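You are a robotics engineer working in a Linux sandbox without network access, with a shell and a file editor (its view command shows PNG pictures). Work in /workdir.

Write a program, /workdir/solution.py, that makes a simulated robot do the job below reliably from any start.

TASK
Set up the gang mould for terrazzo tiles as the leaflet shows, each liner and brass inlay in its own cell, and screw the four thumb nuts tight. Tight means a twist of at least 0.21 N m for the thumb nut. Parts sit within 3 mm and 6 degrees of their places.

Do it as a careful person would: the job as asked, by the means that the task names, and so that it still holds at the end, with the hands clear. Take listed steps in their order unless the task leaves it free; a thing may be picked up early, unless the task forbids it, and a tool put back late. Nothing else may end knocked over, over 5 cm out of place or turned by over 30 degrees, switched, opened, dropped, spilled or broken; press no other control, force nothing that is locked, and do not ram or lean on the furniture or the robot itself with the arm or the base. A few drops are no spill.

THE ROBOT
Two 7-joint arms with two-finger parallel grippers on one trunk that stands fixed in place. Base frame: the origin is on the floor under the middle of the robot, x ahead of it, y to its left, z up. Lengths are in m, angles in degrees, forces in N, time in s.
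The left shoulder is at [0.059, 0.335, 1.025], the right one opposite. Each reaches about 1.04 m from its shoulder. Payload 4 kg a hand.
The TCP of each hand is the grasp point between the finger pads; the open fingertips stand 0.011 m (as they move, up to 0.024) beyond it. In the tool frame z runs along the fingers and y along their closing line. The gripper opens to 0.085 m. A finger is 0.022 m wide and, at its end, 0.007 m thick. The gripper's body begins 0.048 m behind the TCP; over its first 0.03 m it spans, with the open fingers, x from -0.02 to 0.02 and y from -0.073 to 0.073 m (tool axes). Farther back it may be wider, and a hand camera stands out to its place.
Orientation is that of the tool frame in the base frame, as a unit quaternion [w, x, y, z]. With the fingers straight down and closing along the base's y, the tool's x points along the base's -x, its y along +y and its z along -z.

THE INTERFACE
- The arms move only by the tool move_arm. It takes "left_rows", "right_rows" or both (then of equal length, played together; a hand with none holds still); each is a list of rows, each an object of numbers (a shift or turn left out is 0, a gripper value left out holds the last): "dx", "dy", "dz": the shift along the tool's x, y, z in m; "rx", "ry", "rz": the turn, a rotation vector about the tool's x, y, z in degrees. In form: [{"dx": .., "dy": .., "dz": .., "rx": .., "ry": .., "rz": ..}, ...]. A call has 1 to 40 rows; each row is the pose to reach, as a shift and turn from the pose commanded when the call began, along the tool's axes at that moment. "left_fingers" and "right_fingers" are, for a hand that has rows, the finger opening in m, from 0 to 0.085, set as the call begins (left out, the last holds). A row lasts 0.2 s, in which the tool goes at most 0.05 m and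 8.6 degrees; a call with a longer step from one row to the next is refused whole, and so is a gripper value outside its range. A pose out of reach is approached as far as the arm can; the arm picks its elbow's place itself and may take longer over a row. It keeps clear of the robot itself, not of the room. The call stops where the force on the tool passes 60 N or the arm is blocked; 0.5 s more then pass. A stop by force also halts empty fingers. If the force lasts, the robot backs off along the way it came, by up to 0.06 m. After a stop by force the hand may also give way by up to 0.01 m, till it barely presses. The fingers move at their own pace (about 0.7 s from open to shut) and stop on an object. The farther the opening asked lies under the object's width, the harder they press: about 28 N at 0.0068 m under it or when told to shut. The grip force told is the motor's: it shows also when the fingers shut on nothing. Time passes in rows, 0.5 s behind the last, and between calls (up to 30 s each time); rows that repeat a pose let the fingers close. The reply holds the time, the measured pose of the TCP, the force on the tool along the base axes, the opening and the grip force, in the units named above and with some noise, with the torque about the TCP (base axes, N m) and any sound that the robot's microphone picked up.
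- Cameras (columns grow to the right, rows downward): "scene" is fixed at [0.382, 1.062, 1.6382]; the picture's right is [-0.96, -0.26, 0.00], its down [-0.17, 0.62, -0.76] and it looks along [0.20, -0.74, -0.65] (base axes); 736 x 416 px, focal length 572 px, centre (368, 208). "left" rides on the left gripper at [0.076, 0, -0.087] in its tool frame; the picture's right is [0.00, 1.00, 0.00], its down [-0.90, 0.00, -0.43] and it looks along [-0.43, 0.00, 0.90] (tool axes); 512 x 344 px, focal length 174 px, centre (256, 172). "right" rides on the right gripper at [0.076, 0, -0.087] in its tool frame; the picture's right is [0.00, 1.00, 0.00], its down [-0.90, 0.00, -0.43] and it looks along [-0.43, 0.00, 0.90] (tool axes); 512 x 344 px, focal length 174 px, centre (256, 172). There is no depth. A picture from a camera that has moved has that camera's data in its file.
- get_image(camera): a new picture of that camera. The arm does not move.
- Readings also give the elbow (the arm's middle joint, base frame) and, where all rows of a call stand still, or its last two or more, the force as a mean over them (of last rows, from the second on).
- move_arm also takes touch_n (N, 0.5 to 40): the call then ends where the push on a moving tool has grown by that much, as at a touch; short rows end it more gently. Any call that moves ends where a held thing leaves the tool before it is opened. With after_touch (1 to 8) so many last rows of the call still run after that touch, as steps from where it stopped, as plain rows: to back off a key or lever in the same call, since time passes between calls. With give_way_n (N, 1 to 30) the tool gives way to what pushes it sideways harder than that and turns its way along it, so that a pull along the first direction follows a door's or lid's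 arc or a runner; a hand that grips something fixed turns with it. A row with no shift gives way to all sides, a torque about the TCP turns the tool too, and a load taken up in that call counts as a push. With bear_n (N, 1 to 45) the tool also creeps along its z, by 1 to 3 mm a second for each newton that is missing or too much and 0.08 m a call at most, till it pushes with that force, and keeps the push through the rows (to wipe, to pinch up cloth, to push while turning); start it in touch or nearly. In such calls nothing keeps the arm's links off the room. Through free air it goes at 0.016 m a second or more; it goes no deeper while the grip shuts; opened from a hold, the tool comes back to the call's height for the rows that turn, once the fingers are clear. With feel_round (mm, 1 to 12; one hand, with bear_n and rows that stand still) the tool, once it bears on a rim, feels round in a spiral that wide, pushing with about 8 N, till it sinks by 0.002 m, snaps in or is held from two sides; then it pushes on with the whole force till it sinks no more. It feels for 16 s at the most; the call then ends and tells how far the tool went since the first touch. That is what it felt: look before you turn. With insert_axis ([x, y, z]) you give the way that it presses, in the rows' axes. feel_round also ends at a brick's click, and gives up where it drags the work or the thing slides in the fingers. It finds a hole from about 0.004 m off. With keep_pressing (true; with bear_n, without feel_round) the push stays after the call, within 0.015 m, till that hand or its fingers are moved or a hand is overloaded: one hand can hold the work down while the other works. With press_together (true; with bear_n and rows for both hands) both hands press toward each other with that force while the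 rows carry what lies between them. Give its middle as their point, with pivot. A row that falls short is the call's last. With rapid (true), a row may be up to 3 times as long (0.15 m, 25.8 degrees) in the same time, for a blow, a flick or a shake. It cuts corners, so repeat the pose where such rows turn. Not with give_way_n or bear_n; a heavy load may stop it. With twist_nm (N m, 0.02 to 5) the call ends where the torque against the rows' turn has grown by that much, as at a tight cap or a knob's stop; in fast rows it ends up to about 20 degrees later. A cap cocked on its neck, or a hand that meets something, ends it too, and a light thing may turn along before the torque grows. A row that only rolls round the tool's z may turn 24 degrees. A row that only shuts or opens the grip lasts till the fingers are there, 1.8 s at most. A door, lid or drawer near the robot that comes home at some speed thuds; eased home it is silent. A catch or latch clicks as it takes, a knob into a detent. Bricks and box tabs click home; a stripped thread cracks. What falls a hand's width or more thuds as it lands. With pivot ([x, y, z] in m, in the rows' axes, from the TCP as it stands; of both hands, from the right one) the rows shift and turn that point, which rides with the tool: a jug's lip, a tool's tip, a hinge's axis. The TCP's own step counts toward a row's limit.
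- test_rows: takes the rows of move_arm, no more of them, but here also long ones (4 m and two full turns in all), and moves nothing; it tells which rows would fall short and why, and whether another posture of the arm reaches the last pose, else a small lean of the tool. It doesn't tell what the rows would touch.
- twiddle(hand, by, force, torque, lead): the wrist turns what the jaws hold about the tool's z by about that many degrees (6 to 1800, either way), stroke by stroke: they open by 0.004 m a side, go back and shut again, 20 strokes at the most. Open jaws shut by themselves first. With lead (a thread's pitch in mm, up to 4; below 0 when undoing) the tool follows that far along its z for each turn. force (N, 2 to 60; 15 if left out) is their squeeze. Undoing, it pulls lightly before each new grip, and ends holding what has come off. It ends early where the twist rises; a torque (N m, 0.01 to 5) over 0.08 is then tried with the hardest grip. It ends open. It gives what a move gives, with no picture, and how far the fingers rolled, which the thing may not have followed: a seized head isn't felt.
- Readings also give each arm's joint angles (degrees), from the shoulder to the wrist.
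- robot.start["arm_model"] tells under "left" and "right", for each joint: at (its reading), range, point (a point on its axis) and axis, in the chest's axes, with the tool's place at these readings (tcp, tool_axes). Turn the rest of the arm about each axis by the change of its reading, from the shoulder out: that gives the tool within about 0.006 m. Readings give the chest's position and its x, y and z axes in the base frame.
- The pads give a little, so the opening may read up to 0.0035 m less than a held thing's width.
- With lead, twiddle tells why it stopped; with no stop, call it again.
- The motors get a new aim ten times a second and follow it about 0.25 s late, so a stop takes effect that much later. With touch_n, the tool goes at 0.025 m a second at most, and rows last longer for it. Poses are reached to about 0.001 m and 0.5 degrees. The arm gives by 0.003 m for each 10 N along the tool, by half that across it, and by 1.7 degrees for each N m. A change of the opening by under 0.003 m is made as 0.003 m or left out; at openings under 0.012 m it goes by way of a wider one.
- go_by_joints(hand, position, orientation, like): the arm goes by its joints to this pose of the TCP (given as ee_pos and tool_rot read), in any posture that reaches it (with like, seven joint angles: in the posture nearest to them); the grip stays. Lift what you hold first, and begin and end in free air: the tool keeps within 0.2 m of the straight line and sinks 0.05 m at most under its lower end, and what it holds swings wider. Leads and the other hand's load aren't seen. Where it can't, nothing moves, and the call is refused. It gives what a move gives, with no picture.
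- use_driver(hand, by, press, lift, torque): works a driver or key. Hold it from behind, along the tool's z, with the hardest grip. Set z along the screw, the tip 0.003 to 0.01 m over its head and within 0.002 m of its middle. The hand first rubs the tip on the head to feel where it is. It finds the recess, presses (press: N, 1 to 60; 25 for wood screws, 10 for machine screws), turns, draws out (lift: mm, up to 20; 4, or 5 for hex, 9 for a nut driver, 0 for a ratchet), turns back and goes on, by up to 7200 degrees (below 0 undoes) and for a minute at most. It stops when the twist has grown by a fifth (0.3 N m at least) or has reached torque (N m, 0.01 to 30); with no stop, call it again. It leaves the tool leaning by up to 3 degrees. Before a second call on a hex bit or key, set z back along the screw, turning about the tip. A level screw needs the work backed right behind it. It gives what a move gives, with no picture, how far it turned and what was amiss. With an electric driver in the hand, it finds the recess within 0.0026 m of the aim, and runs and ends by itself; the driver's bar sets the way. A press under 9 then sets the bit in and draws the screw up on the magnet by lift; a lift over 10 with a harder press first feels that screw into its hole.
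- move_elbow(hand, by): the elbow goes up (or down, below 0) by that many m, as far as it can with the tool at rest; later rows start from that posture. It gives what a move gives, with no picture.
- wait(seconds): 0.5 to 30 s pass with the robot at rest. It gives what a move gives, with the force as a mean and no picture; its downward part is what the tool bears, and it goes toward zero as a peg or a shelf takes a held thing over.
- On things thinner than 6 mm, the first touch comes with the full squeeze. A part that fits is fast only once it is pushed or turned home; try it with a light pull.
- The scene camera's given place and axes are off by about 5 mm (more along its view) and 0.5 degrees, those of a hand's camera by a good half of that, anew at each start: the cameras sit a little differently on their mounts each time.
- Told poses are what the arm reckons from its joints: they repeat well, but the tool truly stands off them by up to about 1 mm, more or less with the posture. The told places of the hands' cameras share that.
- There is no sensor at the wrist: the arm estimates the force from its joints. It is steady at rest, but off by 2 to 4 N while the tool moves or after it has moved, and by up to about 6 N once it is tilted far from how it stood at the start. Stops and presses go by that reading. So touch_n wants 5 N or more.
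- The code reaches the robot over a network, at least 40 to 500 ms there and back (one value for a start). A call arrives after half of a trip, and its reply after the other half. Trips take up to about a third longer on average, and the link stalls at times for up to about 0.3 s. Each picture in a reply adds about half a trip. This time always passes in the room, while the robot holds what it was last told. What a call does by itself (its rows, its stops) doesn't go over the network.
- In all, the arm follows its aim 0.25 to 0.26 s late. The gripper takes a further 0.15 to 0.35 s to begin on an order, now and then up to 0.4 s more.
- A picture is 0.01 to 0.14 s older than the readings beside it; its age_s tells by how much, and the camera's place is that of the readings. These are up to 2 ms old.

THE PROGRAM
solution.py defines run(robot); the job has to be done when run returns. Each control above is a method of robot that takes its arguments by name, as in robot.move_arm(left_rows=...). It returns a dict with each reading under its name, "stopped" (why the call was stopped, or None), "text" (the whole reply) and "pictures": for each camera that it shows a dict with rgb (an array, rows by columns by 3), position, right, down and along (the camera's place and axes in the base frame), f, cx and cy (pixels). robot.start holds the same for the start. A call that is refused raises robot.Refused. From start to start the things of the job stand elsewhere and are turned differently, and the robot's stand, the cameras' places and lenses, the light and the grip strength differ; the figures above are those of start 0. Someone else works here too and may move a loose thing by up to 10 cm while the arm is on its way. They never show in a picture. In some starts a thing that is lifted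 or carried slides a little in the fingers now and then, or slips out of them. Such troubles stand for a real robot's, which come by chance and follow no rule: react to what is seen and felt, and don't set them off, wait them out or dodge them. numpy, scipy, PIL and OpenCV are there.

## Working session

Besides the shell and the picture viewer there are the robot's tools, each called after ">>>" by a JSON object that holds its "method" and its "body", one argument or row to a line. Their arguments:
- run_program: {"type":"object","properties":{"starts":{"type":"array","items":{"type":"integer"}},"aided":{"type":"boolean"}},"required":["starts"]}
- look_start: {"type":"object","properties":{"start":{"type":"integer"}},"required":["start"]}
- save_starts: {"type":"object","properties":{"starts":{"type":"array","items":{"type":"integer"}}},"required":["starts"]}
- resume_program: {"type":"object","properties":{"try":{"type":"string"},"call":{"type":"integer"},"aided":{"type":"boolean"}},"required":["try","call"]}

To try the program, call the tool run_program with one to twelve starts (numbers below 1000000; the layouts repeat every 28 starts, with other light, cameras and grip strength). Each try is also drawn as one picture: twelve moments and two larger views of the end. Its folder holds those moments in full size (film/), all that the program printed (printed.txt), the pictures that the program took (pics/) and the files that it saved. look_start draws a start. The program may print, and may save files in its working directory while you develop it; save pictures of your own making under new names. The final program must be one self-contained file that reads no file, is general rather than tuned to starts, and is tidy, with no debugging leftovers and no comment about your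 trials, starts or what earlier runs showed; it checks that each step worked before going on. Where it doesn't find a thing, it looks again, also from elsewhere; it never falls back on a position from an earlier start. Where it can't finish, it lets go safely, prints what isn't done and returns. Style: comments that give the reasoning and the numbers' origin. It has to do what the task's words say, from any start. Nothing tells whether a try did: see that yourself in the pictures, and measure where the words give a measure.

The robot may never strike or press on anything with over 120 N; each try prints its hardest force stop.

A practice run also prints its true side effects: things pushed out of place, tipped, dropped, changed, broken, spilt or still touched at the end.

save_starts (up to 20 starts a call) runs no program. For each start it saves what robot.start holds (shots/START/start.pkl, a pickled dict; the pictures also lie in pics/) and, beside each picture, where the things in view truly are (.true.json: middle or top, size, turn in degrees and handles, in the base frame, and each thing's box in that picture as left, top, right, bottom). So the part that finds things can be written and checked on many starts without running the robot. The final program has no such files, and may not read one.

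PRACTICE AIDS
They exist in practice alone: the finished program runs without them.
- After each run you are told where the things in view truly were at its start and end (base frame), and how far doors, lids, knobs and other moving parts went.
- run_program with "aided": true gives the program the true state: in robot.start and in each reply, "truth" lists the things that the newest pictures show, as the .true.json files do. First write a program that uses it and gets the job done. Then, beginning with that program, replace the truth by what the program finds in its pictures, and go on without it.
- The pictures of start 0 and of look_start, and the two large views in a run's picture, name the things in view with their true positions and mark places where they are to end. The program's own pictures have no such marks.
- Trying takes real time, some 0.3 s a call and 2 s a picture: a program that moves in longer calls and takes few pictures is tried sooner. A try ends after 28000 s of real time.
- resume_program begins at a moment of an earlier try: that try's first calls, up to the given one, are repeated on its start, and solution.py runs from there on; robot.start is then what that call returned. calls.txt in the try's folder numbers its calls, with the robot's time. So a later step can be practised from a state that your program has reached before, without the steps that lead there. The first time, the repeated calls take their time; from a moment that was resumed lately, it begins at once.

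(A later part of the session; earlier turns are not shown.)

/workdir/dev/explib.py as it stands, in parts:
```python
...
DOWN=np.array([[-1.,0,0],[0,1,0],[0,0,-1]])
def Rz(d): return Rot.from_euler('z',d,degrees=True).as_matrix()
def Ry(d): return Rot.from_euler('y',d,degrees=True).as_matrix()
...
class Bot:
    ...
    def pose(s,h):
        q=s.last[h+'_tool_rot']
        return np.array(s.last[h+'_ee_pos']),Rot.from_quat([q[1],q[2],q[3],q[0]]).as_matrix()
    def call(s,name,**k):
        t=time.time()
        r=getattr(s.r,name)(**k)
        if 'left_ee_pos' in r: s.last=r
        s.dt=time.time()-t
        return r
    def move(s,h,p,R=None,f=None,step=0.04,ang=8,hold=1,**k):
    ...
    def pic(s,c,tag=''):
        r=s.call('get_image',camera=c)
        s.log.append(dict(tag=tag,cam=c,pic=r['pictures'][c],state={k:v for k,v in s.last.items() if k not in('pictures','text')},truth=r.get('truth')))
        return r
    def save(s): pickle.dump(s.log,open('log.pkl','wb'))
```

>>> {"method": "run_program", "body": {
  "starts": [0],
  "aided": true
}}

```text
start 0: the program ran to its end; ended at 76 s after 45 calls; force stops 0; side effects: none; picture: runs/004_start0/film.png
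truly, at the start (base frame, m): gang mould base middle [0.754, 0.025, 0.767], turned -89.0 degrees; slotted side middle [0.689, 0.262, 0.771], turned 2.0 degrees; clamp strap middle [0.684, 0.434, 0.761], turned 2.0 degrees; slotted side middle [0.688, 0.319, 0.771], turned 2.0 degrees; clamp strap middle [0.686, 0.377, 0.761], turned 2.0 degrees; divider middle [0.585, -0.195, 0.77], turned -90.0 degrees; divider middle [0.635, -0.195, 0.77], turned -90.0 degrees; divider middle [0.685, -0.195, 0.77], turned -90.0 degrees; divider middle [0.735, -0.195, 0.77], turned -90.0 degrees; divider middle [0.785, -0.195, 0.77], turned -90.0 degrees; round inlay middle [0.765, -0.284, 0.758], turned -90.0 degrees; red liner middle [0.531, -0.081, 0.755], turned 14.0 degrees; square inlay middle [0.536, -0.179, 0.755], turned -13.0 degrees; blue liner middle [0.574, 0.166, 0.756], turned -86.0 degrees; green liner middle [0.61, -0.07, 0.755], turned -14.0 degrees; hexagon inlay middle [0.814, -0.287, 0.758], turned -91.0 degrees
truly, at the end (base frame, m): gang mould base middle [0.754, 0.025, 0.767], turned -89.0 degrees; slotted side middle [0.689, 0.262, 0.771], turned 2.0 degrees; clamp strap middle [0.684, 0.434, 0.761], turned 2.0 degrees; slotted side middle [0.688, 0.319, 0.771], turned 2.0 degrees; clamp strap middle [0.686, 0.377, 0.761], turned 2.0 degrees; divider middle [0.635, -0.195, 0.77], turned -90.0 degrees; divider middle [0.685, -0.195, 0.77], turned -90.0 degrees; divider middle [0.735, -0.195, 0.77], turned -90.0 degrees; divider middle [0.785, -0.195, 0.77], turned -90.0 degrees; round inlay middle [0.765, -0.284, 0.758], turned -90.0 degrees; red liner middle [0.531, -0.081, 0.755], turned 14.0 degrees; square inlay middle [0.536, -0.179, 0.755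], turned -13.0 degrees; blue liner middle [0.574, 0.166, 0.756], turned -86.0 degrees; hexagon inlay middle [0.814, -0.287, 0.758], turned -91.0 degrees; yellow liner middle [0.59, 0.084, 0.756], turned -90.0 degrees; thumb nut middle [0.76, -0.475, 0.747], turned 102.0 degrees
 86.0, -99.7, 10.2, 101.8, 50.5, 176.0] t 33.5 0.87
move left [ 1.0117 -0.0256  0.9648] err mm [-10.6 230.  -76.9] deg [ 0.19 -0.58  0.23] None [] F [-0.3, 1.3, -0.4] w 0.0853 J [4.6, 85.3, -98.2, 8.7, 101.7, 50.4, 174.4] t 36.2 0.93
move left [0.75 0.12 1.  ] err mm [133.9  45.9 -62.3] deg [ -1.85 -25.08  -4.85] None [] F [-0.4, 1.2, 0.7] w 0.0853 J [13.2, 75.9, -128.6, 1.4, 131.6, 80.1, 170.8] t 41.3 1.95
move left [0.754 0.025 0.86 ] err mm [106.5 117.2  65. ] deg [ -1.73 -21.33  -3.8 ] None [] F [-0.4, 0.9, -1.0] w 0.0853 J [15.2, 76.4, -132.9, 1.9, 136.2, 83.8, 167.5] t 44.4 1.69
move left [0.754 0.11  0.83 ] err mm [-0.9  0.5  0.3] deg [ 0.   -0.23 -0.23] None [] F [0.0, -0.2, 2.0] w 0.0853 J [18.3, 82.6, -133.4, 2.9, 133.2, 99.2, 159.7] t 47.4 1.12
move left [ 0.754 -0.06   0.83 ] err mm [ -1.2 167.9   0.5] deg [ 0.   -0.34 -0.11] None [] F [0.4, 0.5, 1.4] w 0.0853 J [18.7, 82.3, -133.3, 2.1, 133.2, 98.9, 159.8] t 49.8 0.88
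move left [0.6  0.12 0.81] err mm [ 0.  -0.9 -0.1] deg [-0.11  0.11 -0.11] None [] F [1.5, -0.7, -0.2] w 0.0853 J [-6.1, 92.3, -110.1, 73.3, 98.2, 108.4, 114.7] t 53.9 1.44
move left [ 0.58 -0.07  0.81] err mm [ 1.2 -0.1  0.3] deg [0.   0.11 0.23] None [] F [-1.4, 0.0, 1.3] w 0.0853 J [17.4, 85.1, -97.0, 49.8, 90.7, 98.5, 112.3] t 56.9 1.0
move left [0.66 0.29 0.83] err mm [-0.4  0.7  0. ] deg [-0.11  0.23  0.23] None [] F [-0.1, -1.1, 1.4] w 0.0853 J [-23.2, 83.2, -97.4, 66.3, 86.4, 99.6, 135.9] t 60.6 1.36
move left [0.66 0.4  0.82] err mm [0.7 0.  0.2] deg [ 0.   -0.34 -0.34] None [] F [0.4, -1.1, -0.1] w 0.0853 J [-33.5, 84.2, -97.4, 66.5, 87.8, 98.8, 146.8] t 62.9 0.83
move left [0.55 0.4  1.  ] err mm [ 0.  -1.1  0.6] deg [0.23 0.   0.11] None [] F [0.4, -1.1, 1.7] w 0.0853 J [-44.1, 59.5, -95.8, 77.4, 61.1, 101.4, 142.1] t 65.8 0.96
move right [ 0.6  -0.3   0.95] err mm [ 0.1 -0.1 -0.5] deg [ 0.11  0.11 -0.11] None [] F [-2.4, -0.6, 0.4] w 0.0853 J [-27.3, 53.0, -69.3, 72.7, 48.5, 84.8, 143.5] t 67.7 0.93
move right [ 0.68  -0.195  0.83 ] err mm [-0.4  0.2  0.5] deg [0.   0.11 0.  ] None [] F [-1.2, -1.3, 0.4] w 0.0853 J [-8.5, 68.0, -61.2, 56.7, 55.5, 80.4, 140.5] t 69.9 0.81
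move right [ 0.78  -0.285  0.8  ] err mm [1.  0.4 0.4] deg [ 0.   -0.23  0.  ] None [] F [-1.6, -1.4, -1.4] w 0.0853 J [-2.2, 80.2, -57.6, 17.0, 56.4, 90.2, 167.9] t 72.5 0.95
move right [ 0.68 -0.42  0.8 ] err mm [-0.9 -1.4  1.2] deg [-0.23  0.    0.23] None [] F [-1.8, -1.2, 0.4] w 0.0853 J [-30.5, 70.1, -62.3, 60.8, 58.7, 77.6, 158.4] t 75.2 1.05
```

```bash
cd /workdir; ls runs/004_start0 runs/004_start0/pics | head -30; head -c 3500 runs/004_start0/printed.txt; head -5 runs/004_start0/calls.txt
```

```text
runs/004_start0:
calls.txt
film
film.png
log.pkl
pics
printed.txt
solution.py

runs/004_start0/pics:
000_left.json
000_left.png
000_right.json
000_right.png
000_scene.json
000_scene.png
002_left.json
002_left.png
005_left.json
005_left.png
007_left.json
007_left.png
010_left.json
010_left.png
012_left.json
012_left.png
015_left.json
015_left.png
017_left.json
017_left.png
move left [0.75 0.12 1.  ] err mm [-39.9   8.3  -2.4] deg [ 0.   -0.34  0.11] None [] F [-0.5, -0.3, 1.3] w 0.0853 J [17.0, 67.5, -32.3, 1.3, 32.1, 111.0, 162.2] t 2.7 1.39
time_s: 2.7
left_ee_pos: [0.7101, 0.1283, 0.9976]
left_tool_rot: [0.003, -0.001, 1.0, 0.0]
left_force: [-0.5, -0.3, 1.3]
left_ft_torque: [-0.02, -0.26, 0.02]
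left_gripper_width: 0.0853
left_gripper_force: 0.0
left_joint angles: [17.0, 67.5, -32.3, 1.3, 32.1, 111.0, 162.2]
left_elbow: [0.4319, 0.223, 1.189]
left hand out of reach, approached as far as the arm can: row 6 (row 6: joint 4 at its end (1 is at the shoulder); short by 0.041 m and 0.0 degrees)
right_ee_pos: [0.4726, -0.2679, 1.0203]
right_tool_rot: [0.0, 0.001, 1.0, 0.001]
right_force: [0.0, -0.1, -0.1]
right_ft_torque: [0.01, -0.04, 0.01]
right_gripper_width: 0.0853
right_gripper_force: 0.0
right_joint angles: [-37.7, 38.6, -81.1, 90.3, 38.2, 84.2, 134.3]
right_elbow: [0.2568, -0.496, 1.3579]
left joints allow a turn about the tool's z of: [10.0, -330.0]
chest position: [0.0002, -0.0, 1.0249]
chest axes: [[1.0, 0.0, 0.0], [0.0, 1.0, 0.0], [0.0, 0.0, 1.0]]
dict_keys(['stopped', 'text', 'time_s', 'left_ee_pos', 'left_tool_rot', 'left_force', 'left_ft_torque', 'left_gripper_width', 'left_gripper_force', 'left_joint angles', 'left_elbow', 'left hand out of reach, approached as far as the arm can', 'right_ee_pos', 'right_tool_rot', 'right_force', 'right_ft_torque', 'right_gripper_width', 'right_gripper_force', 'right_joint angles', 'right_elbow', "left joints allow a turn about the tool's z of", 'chest position', 'chest axes', 'truth', 'pictures'])
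taken dict_keys(['stopped', 'text', 'taken', 'truth', 'pictures']) 0.6026546955108643
move left [0.9493 0.1162 0.9788] err mm [-0.3 -0.1 -0.4] deg [-0.11 -0.09 -0.16] None [] F [-1.1, 0.1, 0.8] w 0.0853 J [9.0, 67.5, -32.0, 25.1, 41.3, 47.1, 162.7] t 5.9 1.18
move left [1.0238 0.2359 0.9127] err mm [-36.9 -58.8  32.7] deg [-0.19 -0.04  0.06] None [] F [-1.5, 0.3, 1.5] w 0.0853 J [7.4, 78.6, -61.0, 6.3, 63.4, 53.2, 175.2] t 9.4 1.38
move left [1.003  0.1075 0.9127] err mm [-13.9  52.9  25. ] deg [-0.12 -0.45  0.1 ] None [] F [-1.3, 1.0, 1.7] w 0.0853 J [11.8, 80.9, -124.6, 1.1, 127.5, 54.3, 175.7] t 16.0 2.34
move left [ 0.9823 -0.0208  0.9127] err mm [  4.  157.7  21.5] deg [-0.2  -0.91  0.21] None [] F [-0.1, 2.2, 0.8] w 0.0853 J [13.7, 81.5, -135.1, 1.9, 140.2, 54.3, 172.7] t 20.4 1.73
move left [ 0.9431 -0.0144  0.8432] err mm [-1.3  0.3  1. ] deg [-0.14  0.06 -0.05] None [] F [1.1, 0.9, 0.8] w 0.0853 J [25.4, 88.4, -124.1, 2.5, 140.5, 50.7, 156.2] t 23.4 1.06
move left [0.9639 0.1139 0.8432] err mm [ 0.3  0.1 -0.5] deg [-0.09  0.17 -0.16] None [] F [-0.5, 0.1, 0.8] w 0.0853 J [6.8, 94.9, -126.7, 27.5, 141.3, 59.3, 157.4] t 26.2 1.06
move left [0.9846 0.2423 0.8432] err mm [ 0.4  0.3 -0. ] deg [ 0.06 -0.06  0.04] None [] F [-0.7, 0.7, 1.5] w 0.0853 J [-3.4, 95.5, -129.6, 28.2, 136.1, 58.0, 169.2] t 28.8 0.88
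move left [1.0532 0.2311 0.9648] err mm [-53.4   8.7 -93.4] deg [ 0.17 -0.07  0.09] None [] F [-0.8, -1.3, -0.6] w 0.0853 J [0.5, 88.7, -119.2, 14.1, 121.6, 53.2, 175.3] t 31.0 0.79
move left [1.0324 0.1027 0.9648] err mm [-30.4 126.2 -85.6] deg [ 0.11 -0.21  0.19] None [] F [-0.6, 1.2, -1.5] w 0.0853 J [2.0, 86.0, -99.7, 10.2, 101.8, 50.5, 176.0] t 33.5 0.87
move left [ 1.0117 -0.0256  0.9648] err mm [-10.6 230.  -76.9] deg [ 0.19 -0.58  0.23] None [] F [-0.3, 1.3, -0.4] w 0.0853 J [4.6, 85.3, -98.2, 8.7, 101.7, 50.4, 174.4] t 36.2 0.93
move left [0.75 0.12 1.1 2.7 s move_arm
2 3.2 s get_image
3 5.9 s move_arm
4 6.4 s get_image
5 9.4 s move_arm
```

```bash
cd /workdir; cat > mont.py <<'E'
import pickle,cv2,numpy as np,sys
def mont(ims,cols,out,fx=1):
    ims=[cv2.resize(i,None,fx=fx,fy=fx,interpolation=cv2.INTER_CUBIC) for i in ims]
    H=max(i.shape[0] for i in ims);W=max(i.shape[1] for i in ims)
    ims=[cv2.copyMakeBorder(i,0,H-i.shape[0],0,W-i.shape[1],cv2.BORDER_CONSTANT) for i in ims]
    while len(ims)%cols: ims.append(ims[0]*0)
    cv2.imwrite(out,np.vstack([np.hstack(ims[i:i+cols]) for i in range(0,len(ims),cols)]))
E
python3 - <<'E'
import sys; sys.path.insert(0,'/workdir')
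from mont import *
L=pickle.load(open('/workdir/runs/004_start0/log.pkl','rb'))
print(len(L))
mont([L[i]['pic']['rgb'][...,::-1] for i in (1,5,6,7)],2,'/workdir/v/a.png',1.8)
E
```

```text
21
```

View /workdir/v/a.png

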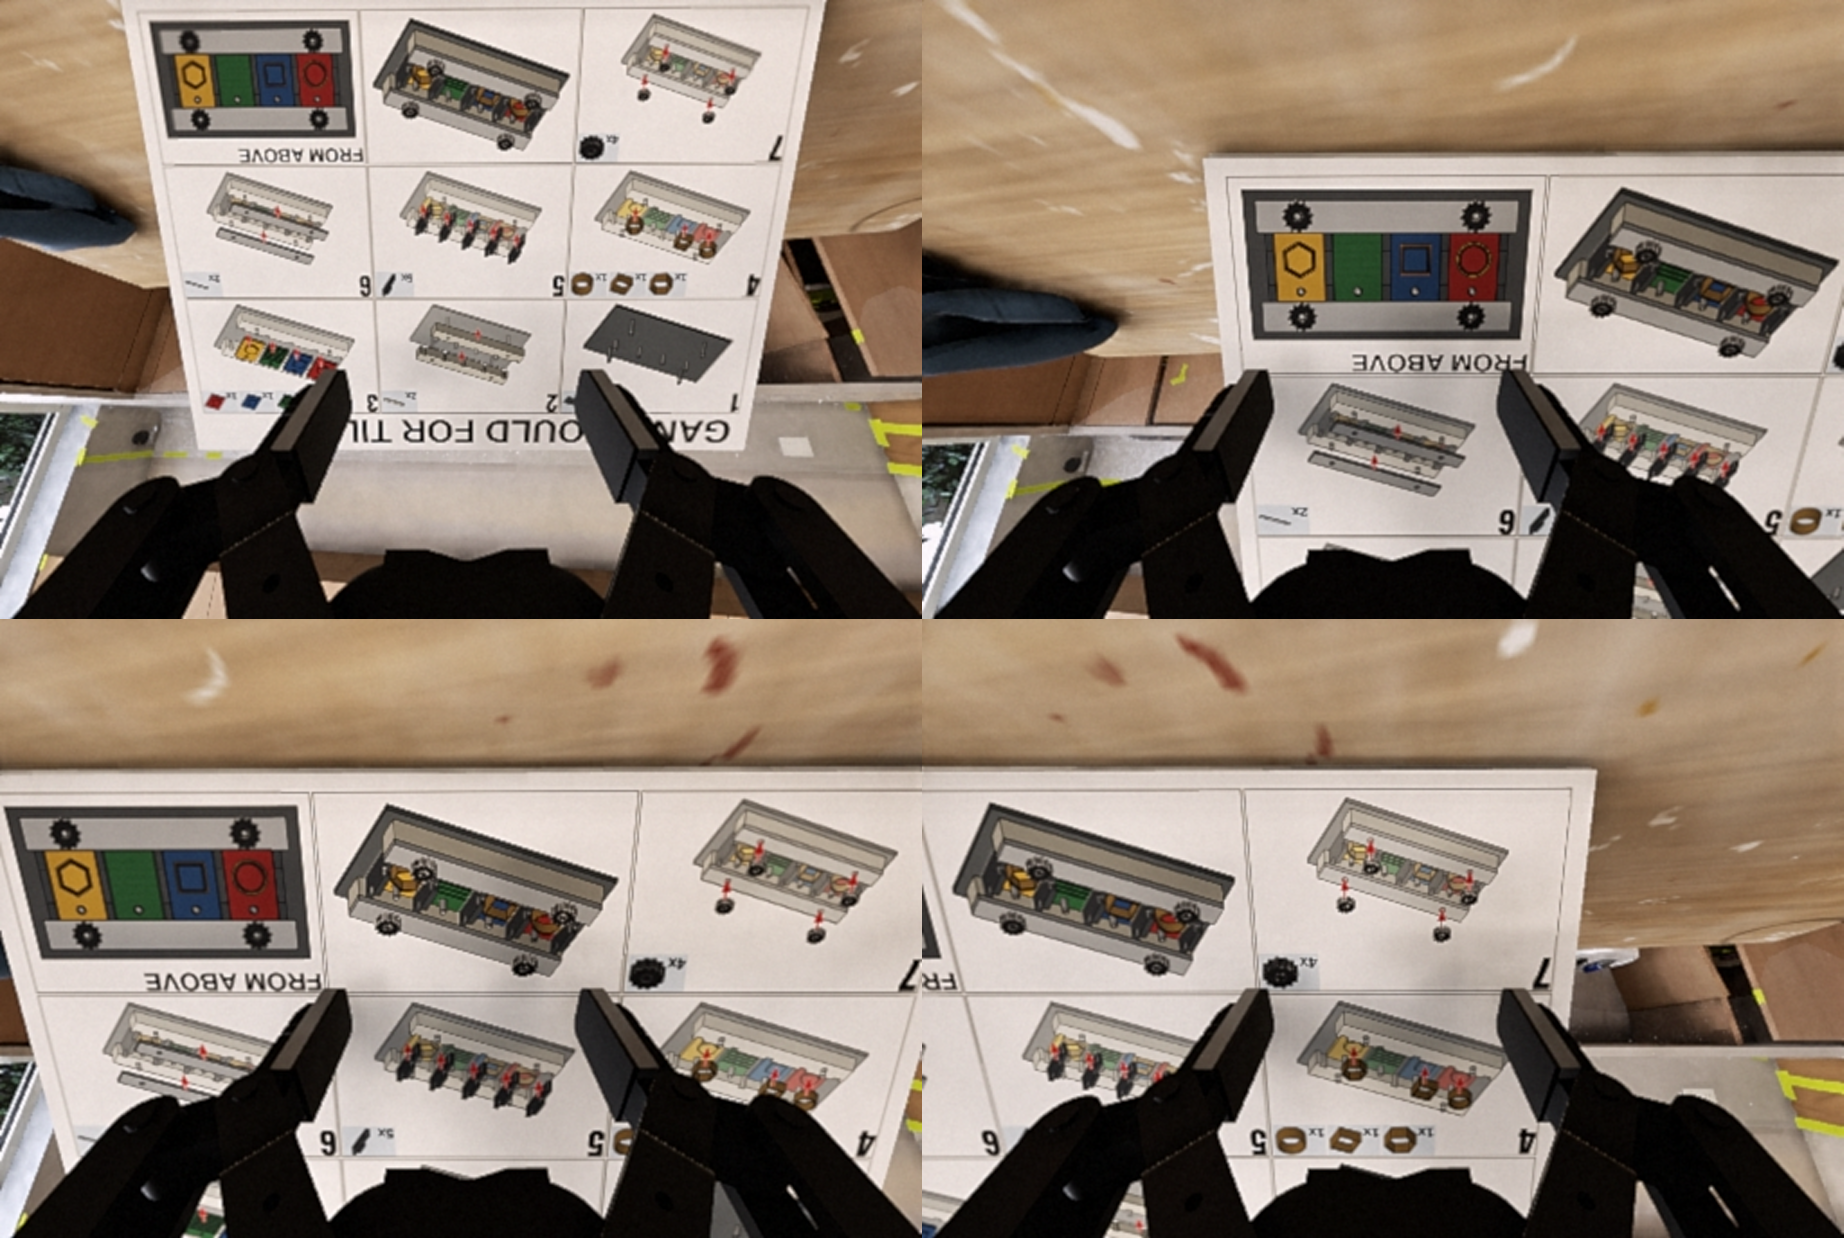

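```bash
cd /workdir; python3 - <<'E'
import sys; sys.path.insert(0,'/workdir')
from mont import *
L=pickle.load(open('/workdir/runs/004_start0/log.pkl','rb'))
mont([L[i]['pic']['rgb'][:260,:,::-1] for i in (12,14,15,16,17,18,19,20)],2,'/workdir/v/a.png',1.8)
E
```

```text
(no output)
```

View /workdir/v/a.png

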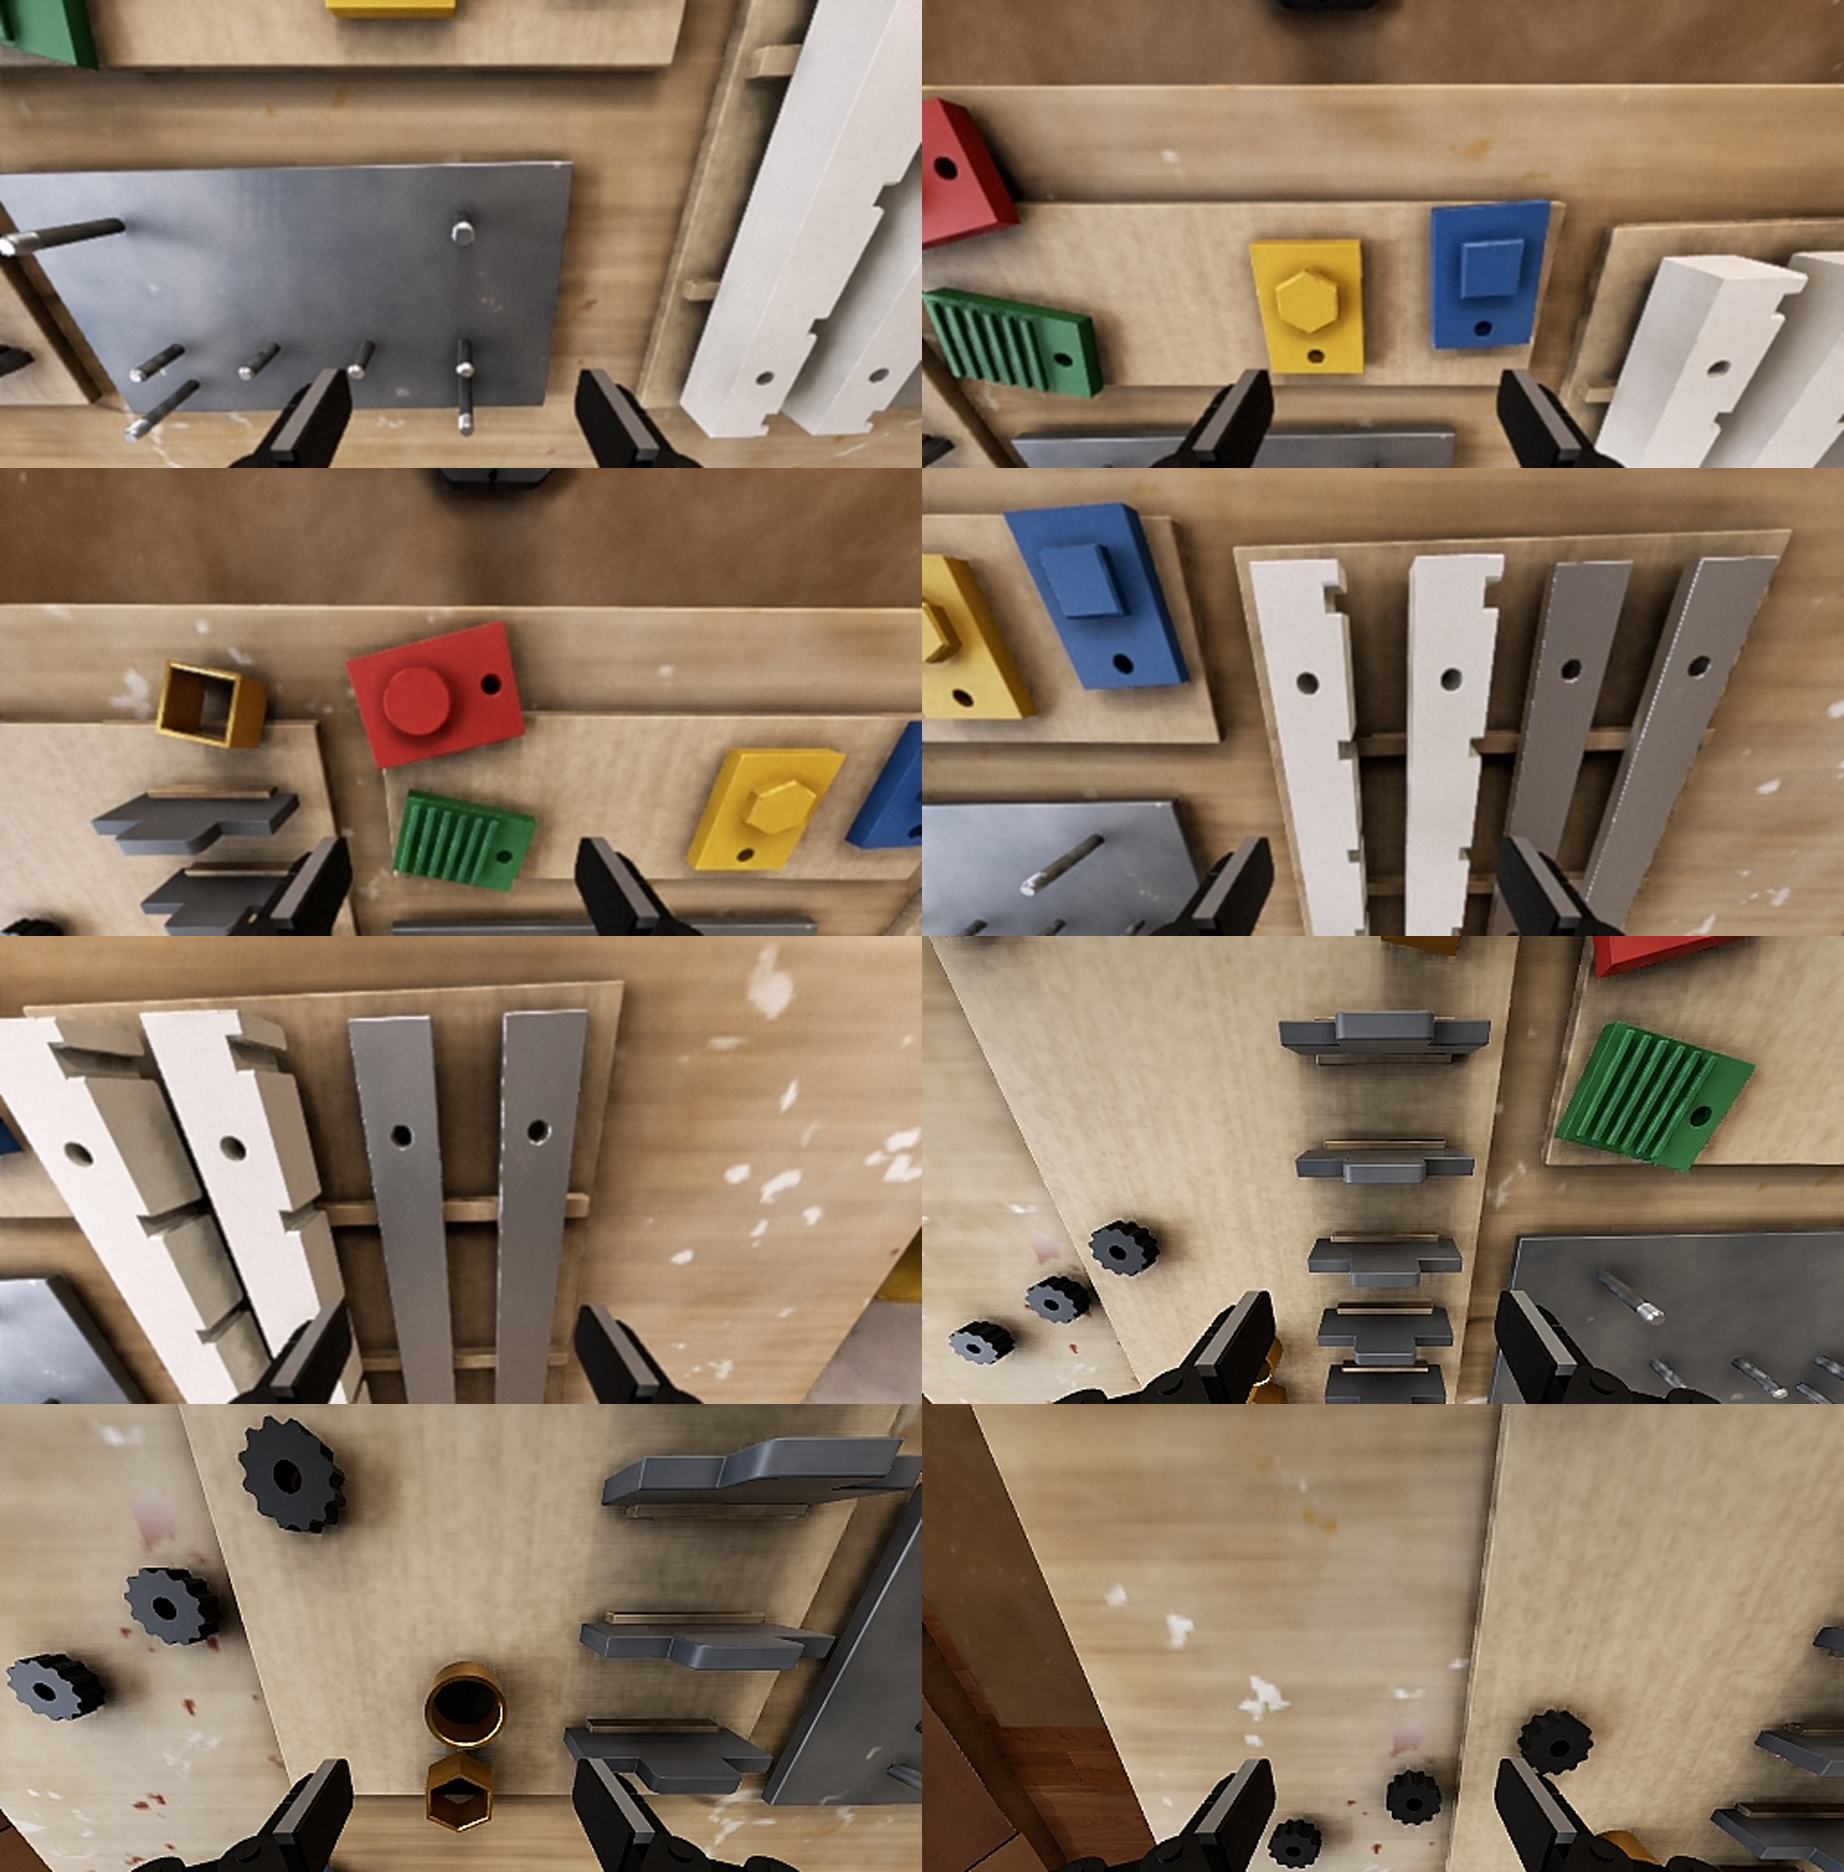

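```bash
cd /workdir; cat > geo.py <<'E'
import numpy as np,cv2,pickle
def proj(p,P):
    q=np.asarray(P)-p['position']; z=q@p['along']
    return np.stack([p['f']*(q@p['right'])/z+p['cx']-.5,p['f']*(q@p['down'])/z+p['cy']-.5],-1)
def ortho(p,c,yaw,z,w,h,res=0.0002,grid=0.01):
    a=np.radians(yaw); ex=np.array([np.cos(a),np.sin(a),0]); ey=np.array([-np.sin(a),np.cos(a),0])
    X,Y=np.meshgrid(np.arange(-w/2,w/2,res),-np.arange(-h/2,h/2,res))
    P=np.array([c[0],c[1],z])+X[...,None]*ex+Y[...,None]*ey
    uv=proj(p,P).astype(np.float32)
    im=cv2.remap(np.ascontiguousarray(p['rgb'][...,::-1]),uv[...,0],uv[...,1],cv2.INTER_CUBIC)
    if grid:
        for x in np.arange(-int(w/2/grid),int(w/2/grid)+1):
            for y in np.arange(-int(h/2/grid),int(h/2/grid)+1):
                cv2.circle(im,(int(round((x*grid+w/2)/res)),int(round((h/2-y*grid)/res))),2 if (x and y) else 3,(255,0,255) if (x and y) else (0,255,255),-1)
    return im
E
python3 - <<'E'
import sys; sys.path.insert(0,'/workdir')
from mont import *; from geo import *
L=pickle.load(open('/workdir/runs/004_start0/log.pkl','rb'))
P=[l['pic'] for l in L]
a=ortho(P[12],(0.754,0.025),-89,0.746,0.31,0.18)
b=ortho(P[16],(0.689,0.262),2,0.785,0.31,0.05)
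c=ortho(P[17],(0.684,0.434),2,0.765,0.31,0.05)
d=np.hstack([ortho(P[14],(0.59,0.084),-90,0.758,0.0775,0.09),ortho(P[14],(0.574,0.166),-86,0.758,0.0775,0.09),ortho(P[15],(0.61,-0.07),-14,0.761,0.0775,0.09),ortho(P[19],(0.765,-0.284),-90,0.768,0.0775,0.09)])
mont([np.vstack([a,b,c,d[:,:a.shape[1]]])],1,'/workdir/v/a.png')
E
```

```text
(no output)
```

View /workdir/v/a.png

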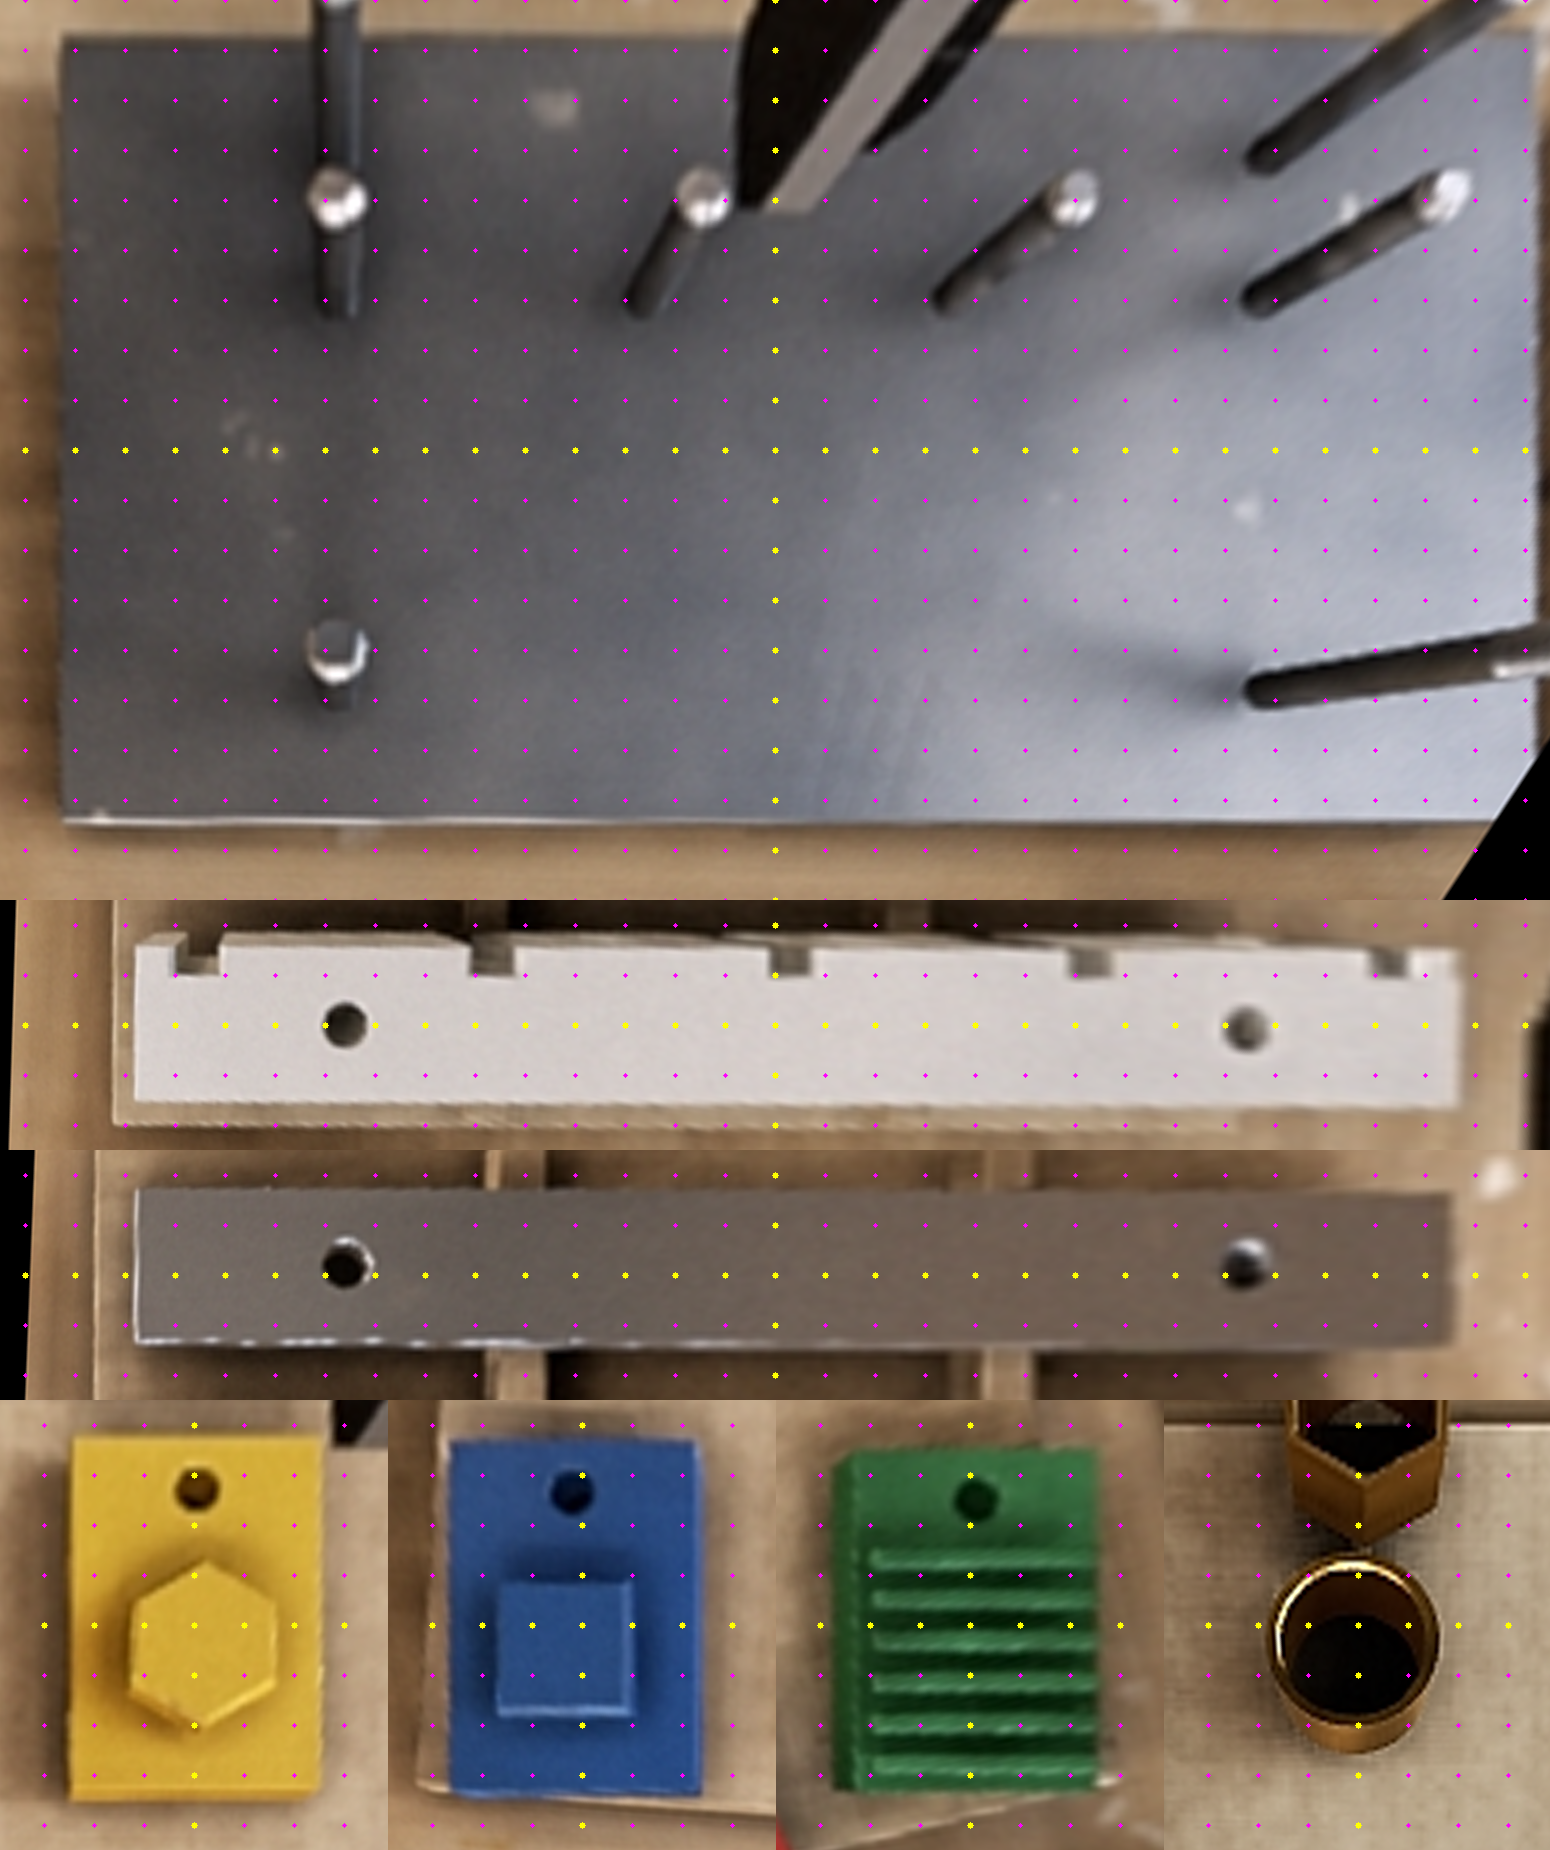

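```bash
cd /workdir; cat > dev/e2.py <<'E'
def run(robot):
    b=Bot(robot)
    b.move('right',[0.45,-0.45,1.0],DOWN)
    h='left'
    b.move(h,[0.6,0.12,0.93],Rz(90)@DOWN)
    b.move(h,[0.6,0.12,0.93],Rz(180)@DOWN)
    # servo precision
    rng=np.random.default_rng(0)
    R=Ry(-20)@Rz(180)@DOWN
    def err(p,R):
        q=b.pic(h,'cal')['pictures'][h]
        p1,R1=b.pose(h)
        return np.round((p1-p)*1000,2),np.round(Rot.from_matrix(R1@R.T).as_rotvec(degrees=True),2),np.round(q['position'],4),np.round(q['right'],4)
    p=np.array([0.74,0.05,0.86])
    b.move(h,p,R); print(err(p,R))
    b.call('wait',seconds=1); print(err(p,R))
    for i in range(3):
        b.move(h,p,R); 
    for i in range(6):
        p=p+np.array([0.0003,0,0]); b.move(h,p,R)
    for i in range(4):
        p=p+np.array([0.0,0,-0.005]); b.move(h,p,R,step=0.002)
    # calibration views
    for yaw,t,p in ((180,20,[0.74,-0.03,0.84]),(90,20,[0.74,0.06,0.84]),(30,15,[0.74,0.06,0.85]),(120,30,[0.76,0.0,0.84]),(200,30,[0.76,0.06,0.84]),(260,25,[0.72,0.02,0.84]),(180,25,[0.75,0.08,0.83])):
        b.move(h,p,Rz(-20)@Ry(-t)@Rz(yaw+20)@DOWN); b.pic(h,'base')
    # drag by the middle pins
    R=Ry(-25)@Rz(181)@DOWN
    tipc=np.array([0.754+0.024,0.0254,0.763])
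    p=tipc-R[:,2]*0.018
    b.move(h,p+[0,0,0.05],R); b.move(h,p+[0,0,0.05],R); b.pic(h,'base')
    b.move(h,p,R,step=0.004,touch_n=8)
    r=b.move(h,p,R,f=0.0,hold=6); print(r['text'])
    b.pic(h,'grip'); b.pic('scene')
    for i in range(4):
        p=p+[-0.008,0,0]; r=b.move(h,p,R,step=0.002)
        print([t for t in r['truth'] if 'base' in t['name']])
    b.pic(h,'grip')
    for i in range(3):
        p=p+[-0.008,0,0]; r=b.move(h,p,R,step=0.002,touch_n=15)
    p=p+[0.02,0,0]; b.move(h,p,R,step=0.002)
    for i in range(3):
        p=p+[0.02,0.012,0]; b.move(h,p,R,step=0.003)
    b.move(h,p,R,f=0.085,hold=5)
    b.move(h,p+[-0.1,0,0.1],R); b.pic(h,'base');b.pic('scene')
    b.save()
E
cat dev/explib.py dev/e2.py > solution.py
```

```text
(no output)
```

>>> {"method": "run_program", "body": {
  "starts": [0],
  "aided": true
}}

```text
start 0: the program ran to its end; ended at 101 s after 57 calls; force stops 0; side effects: none; picture: runs/005_start0/film.png
truly, at the start (base frame, m): gang mould base middle [0.754, 0.025, 0.767], turned -89.0 degrees; slotted side middle [0.689, 0.262, 0.771], turned 2.0 degrees; clamp strap middle [0.684, 0.434, 0.761], turned 2.0 degrees; slotted side middle [0.688, 0.319, 0.771], turned 2.0 degrees; clamp strap middle [0.686, 0.377, 0.761], turned 2.0 degrees; divider middle [0.585, -0.195, 0.77], turned -90.0 degrees; divider middle [0.635, -0.195, 0.77], turned -90.0 degrees; divider middle [0.685, -0.195, 0.77], turned -90.0 degrees; divider middle [0.735, -0.195, 0.77], turned -90.0 degrees; divider middle [0.785, -0.195, 0.77], turned -90.0 degrees; round inlay middle [0.765, -0.284, 0.758], turned -90.0 degrees; red liner middle [0.531, -0.081, 0.755], turned 14.0 degrees; square inlay middle [0.536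, -0.179, 0.755], turned -13.0 degrees; blue liner middle [0.574, 0.166, 0.756], turned -86.0 degrees; green liner middle [0.61, -0.07, 0.755], turned -14.0 degrees; hexagon inlay middle [0.814, -0.287, 0.758], turned -91.0 degrees
truly, at the end (base frame, m): gang mould base middle [0.758, 0.036, 0.767], turned -88.0 degrees; slotted side middle [0.689, 0.262, 0.771], turned 2.0 degrees; clamp strap middle [0.684, 0.434, 0.761], turned 2.0 degrees; slotted side middle [0.688, 0.319, 0.771], turned 2.0 degrees; clamp strap middle [0.686, 0.377, 0.761], turned 2.0 degrees; divider middle [0.585, -0.195, 0.77], turned -90.0 degrees; divider middle [0.635, -0.195, 0.77], turned -90.0 degrees; divider middle [0.685, -0.195, 0.77], turned -90.0 degrees; divider middle [0.735, -0.195, 0.77], turned -90.0 degrees; divider middle [0.785, -0.195, 0.77], turned -90.0 degrees; round inlay middle [0.765, -0.284, 0.758], turned -90.0 degrees; red liner middle [0.531, -0.081, 0.755], turned 14.0 degrees; square inlay middle [0.536, -0.179, 0.755], turned -13.0 degrees; blue liner middle [0.574, 0.166, 0.756], turned -86.0 degrees; green liner middle [0.61, -0.07, 0.755], turned -14.0 degrees; hexagon inlay middle [0.814, -0.287, 0.758], turned -91.0 degrees
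eft hand): the held thing left the tool; the commanded pose is now the measured one [] F [-1.0, 1.1, -0.7] w 0.048 J [35.2, 62.2, 16.3, 60.0, -4.0, 37.3, -28.3] t 73.4 0.8
[{'name': 'gang mould base', 'centre': [0.753, 0.025, 0.767], 'size': [0.28, 0.15, 0.055], 'yaw': -89.0, 'tilt': 0, 'foot_top_z': [0.74, 0.795]}]
move left [0.7464 0.0254 0.7793] err mm [ 0.5  0.1 -0.1] deg [ 0.14  0.04 -0.15] None [] F [0.1, 1.0, -0.4] w 0.0 J [35.9, 61.6, 16.8, 61.5, -3.8, 36.1, -28.8] t 74.9 0.47
[{'name': 'gang mould base', 'centre': [0.753, 0.025, 0.767], 'size': [0.28, 0.15, 0.055], 'yaw': -89.0, 'tilt': 0, 'foot_top_z': [0.74, 0.795]}]
move left [0.7384 0.0254 0.7793] err mm [-0.3  0.1  0.5] deg [-0.36  0.04 -0.02] None [] F [-0.1, 0.3, 0.5] w 0.0 J [36.3, 60.4, 16.6, 64.3, -3.9, 34.2, -29.0] t 77.0 0.76
[{'name': 'gang mould base', 'centre': [0.753, 0.025, 0.767], 'size': [0.28, 0.15, 0.055], 'yaw': -89.0, 'tilt': 0, 'foot_top_z': [0.74, 0.795]}]
move left [0.7304 0.0254 0.7793] err mm [-0.3 -0.4 -0.9] deg [ 0.11  0.04 -0.04] None [] F [-0.2, 1.4, 0.4] w 0.0 J [37.3, 59.9, 17.1, 65.9, -3.6, 33.7, -29.6] t 79.6 0.81
move left [0.7224 0.0254 0.7793] err mm [0.2 0.2 0.6] deg [ 0.11  0.04 -0.04] None [] F [1.2, 1.7, -0.9] w 0.0 J [37.8, 59.0, 17.3, 67.9, -3.6, 32.7, -29.8] t 81.4 0.67
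move left [0.7144 0.0254 0.7793] err mm [ 0.1 -0.4  0.2] deg [ 0.11  0.04 -0.04] None [] F [0.8, 1.3, -0.2] w 0.0 J [38.6, 58.3, 17.5, 69.8, -3.5, 31.7, -30.3] t 83.6 0.9
move left [0.7344 0.0254 0.7793] err mm [-0.7  0.4 -0.6] deg [-0.22 -0.43 -0.11] None [] F [-1.7, 0.9, 0.7] w 0.0 J [37.0, 60.0, 17.0, 66.0, -3.7, 32.9, -29.5] t 86.7 1.04
move left [0.7544 0.0374 0.7793] err mm [ 0.4  0.3 -0.3] deg [0.04 0.04 0.3 ] None [] F [-1.3, 1.2, 0.4] w 0.0 J [34.4, 61.8, 16.3, 61.2, -3.8, 36.0, -28.0] t 89.4 1.04
move left [0.7744 0.0494 0.7793] err mm [ -5.1 -11.2   0.5] deg [-0.35  0.29 -0.61] None [] F [-7.3, -7.8, 1.0] w 0.0 J [32.4, 63.2, 15.0, 57.2, -4.1, 38.0, -26.0] t 92.1 1.12
move left [0.7944 0.0614 0.7793] err mm [ 5.  11.7 -0. ] deg [ 0.49 -0.18  0.4 ] None [] F [-0.5, 0.4, 1.0] w 0.0 J [28.7, 65.2, 14.9, 52.6, -3.9, 40.1, -23.9] t 95.7 1.93
move left [0.7944 0.0614 0.7793] err mm [-0.5 -0.3 -0.2] deg [0.01 0.18 0.41] None [] F [0.0, 0.1, 0.9] w 0.0848 J [29.4, 65.2, 14.7, 52.5, -4.2, 40.5, -24.6] t 97.8 0.83
move left [0.6944 0.0614 0.8793] err mm [-0.4  0.7  0.4] deg [-0.27 -0.18  0.11] None [] F [0.4, 0.8, 0.4] w 0.0848 J [36.9, 45.7, 17.0, 76.1, -1.8, 36.6, -27.2] t 99.6 0.83
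```

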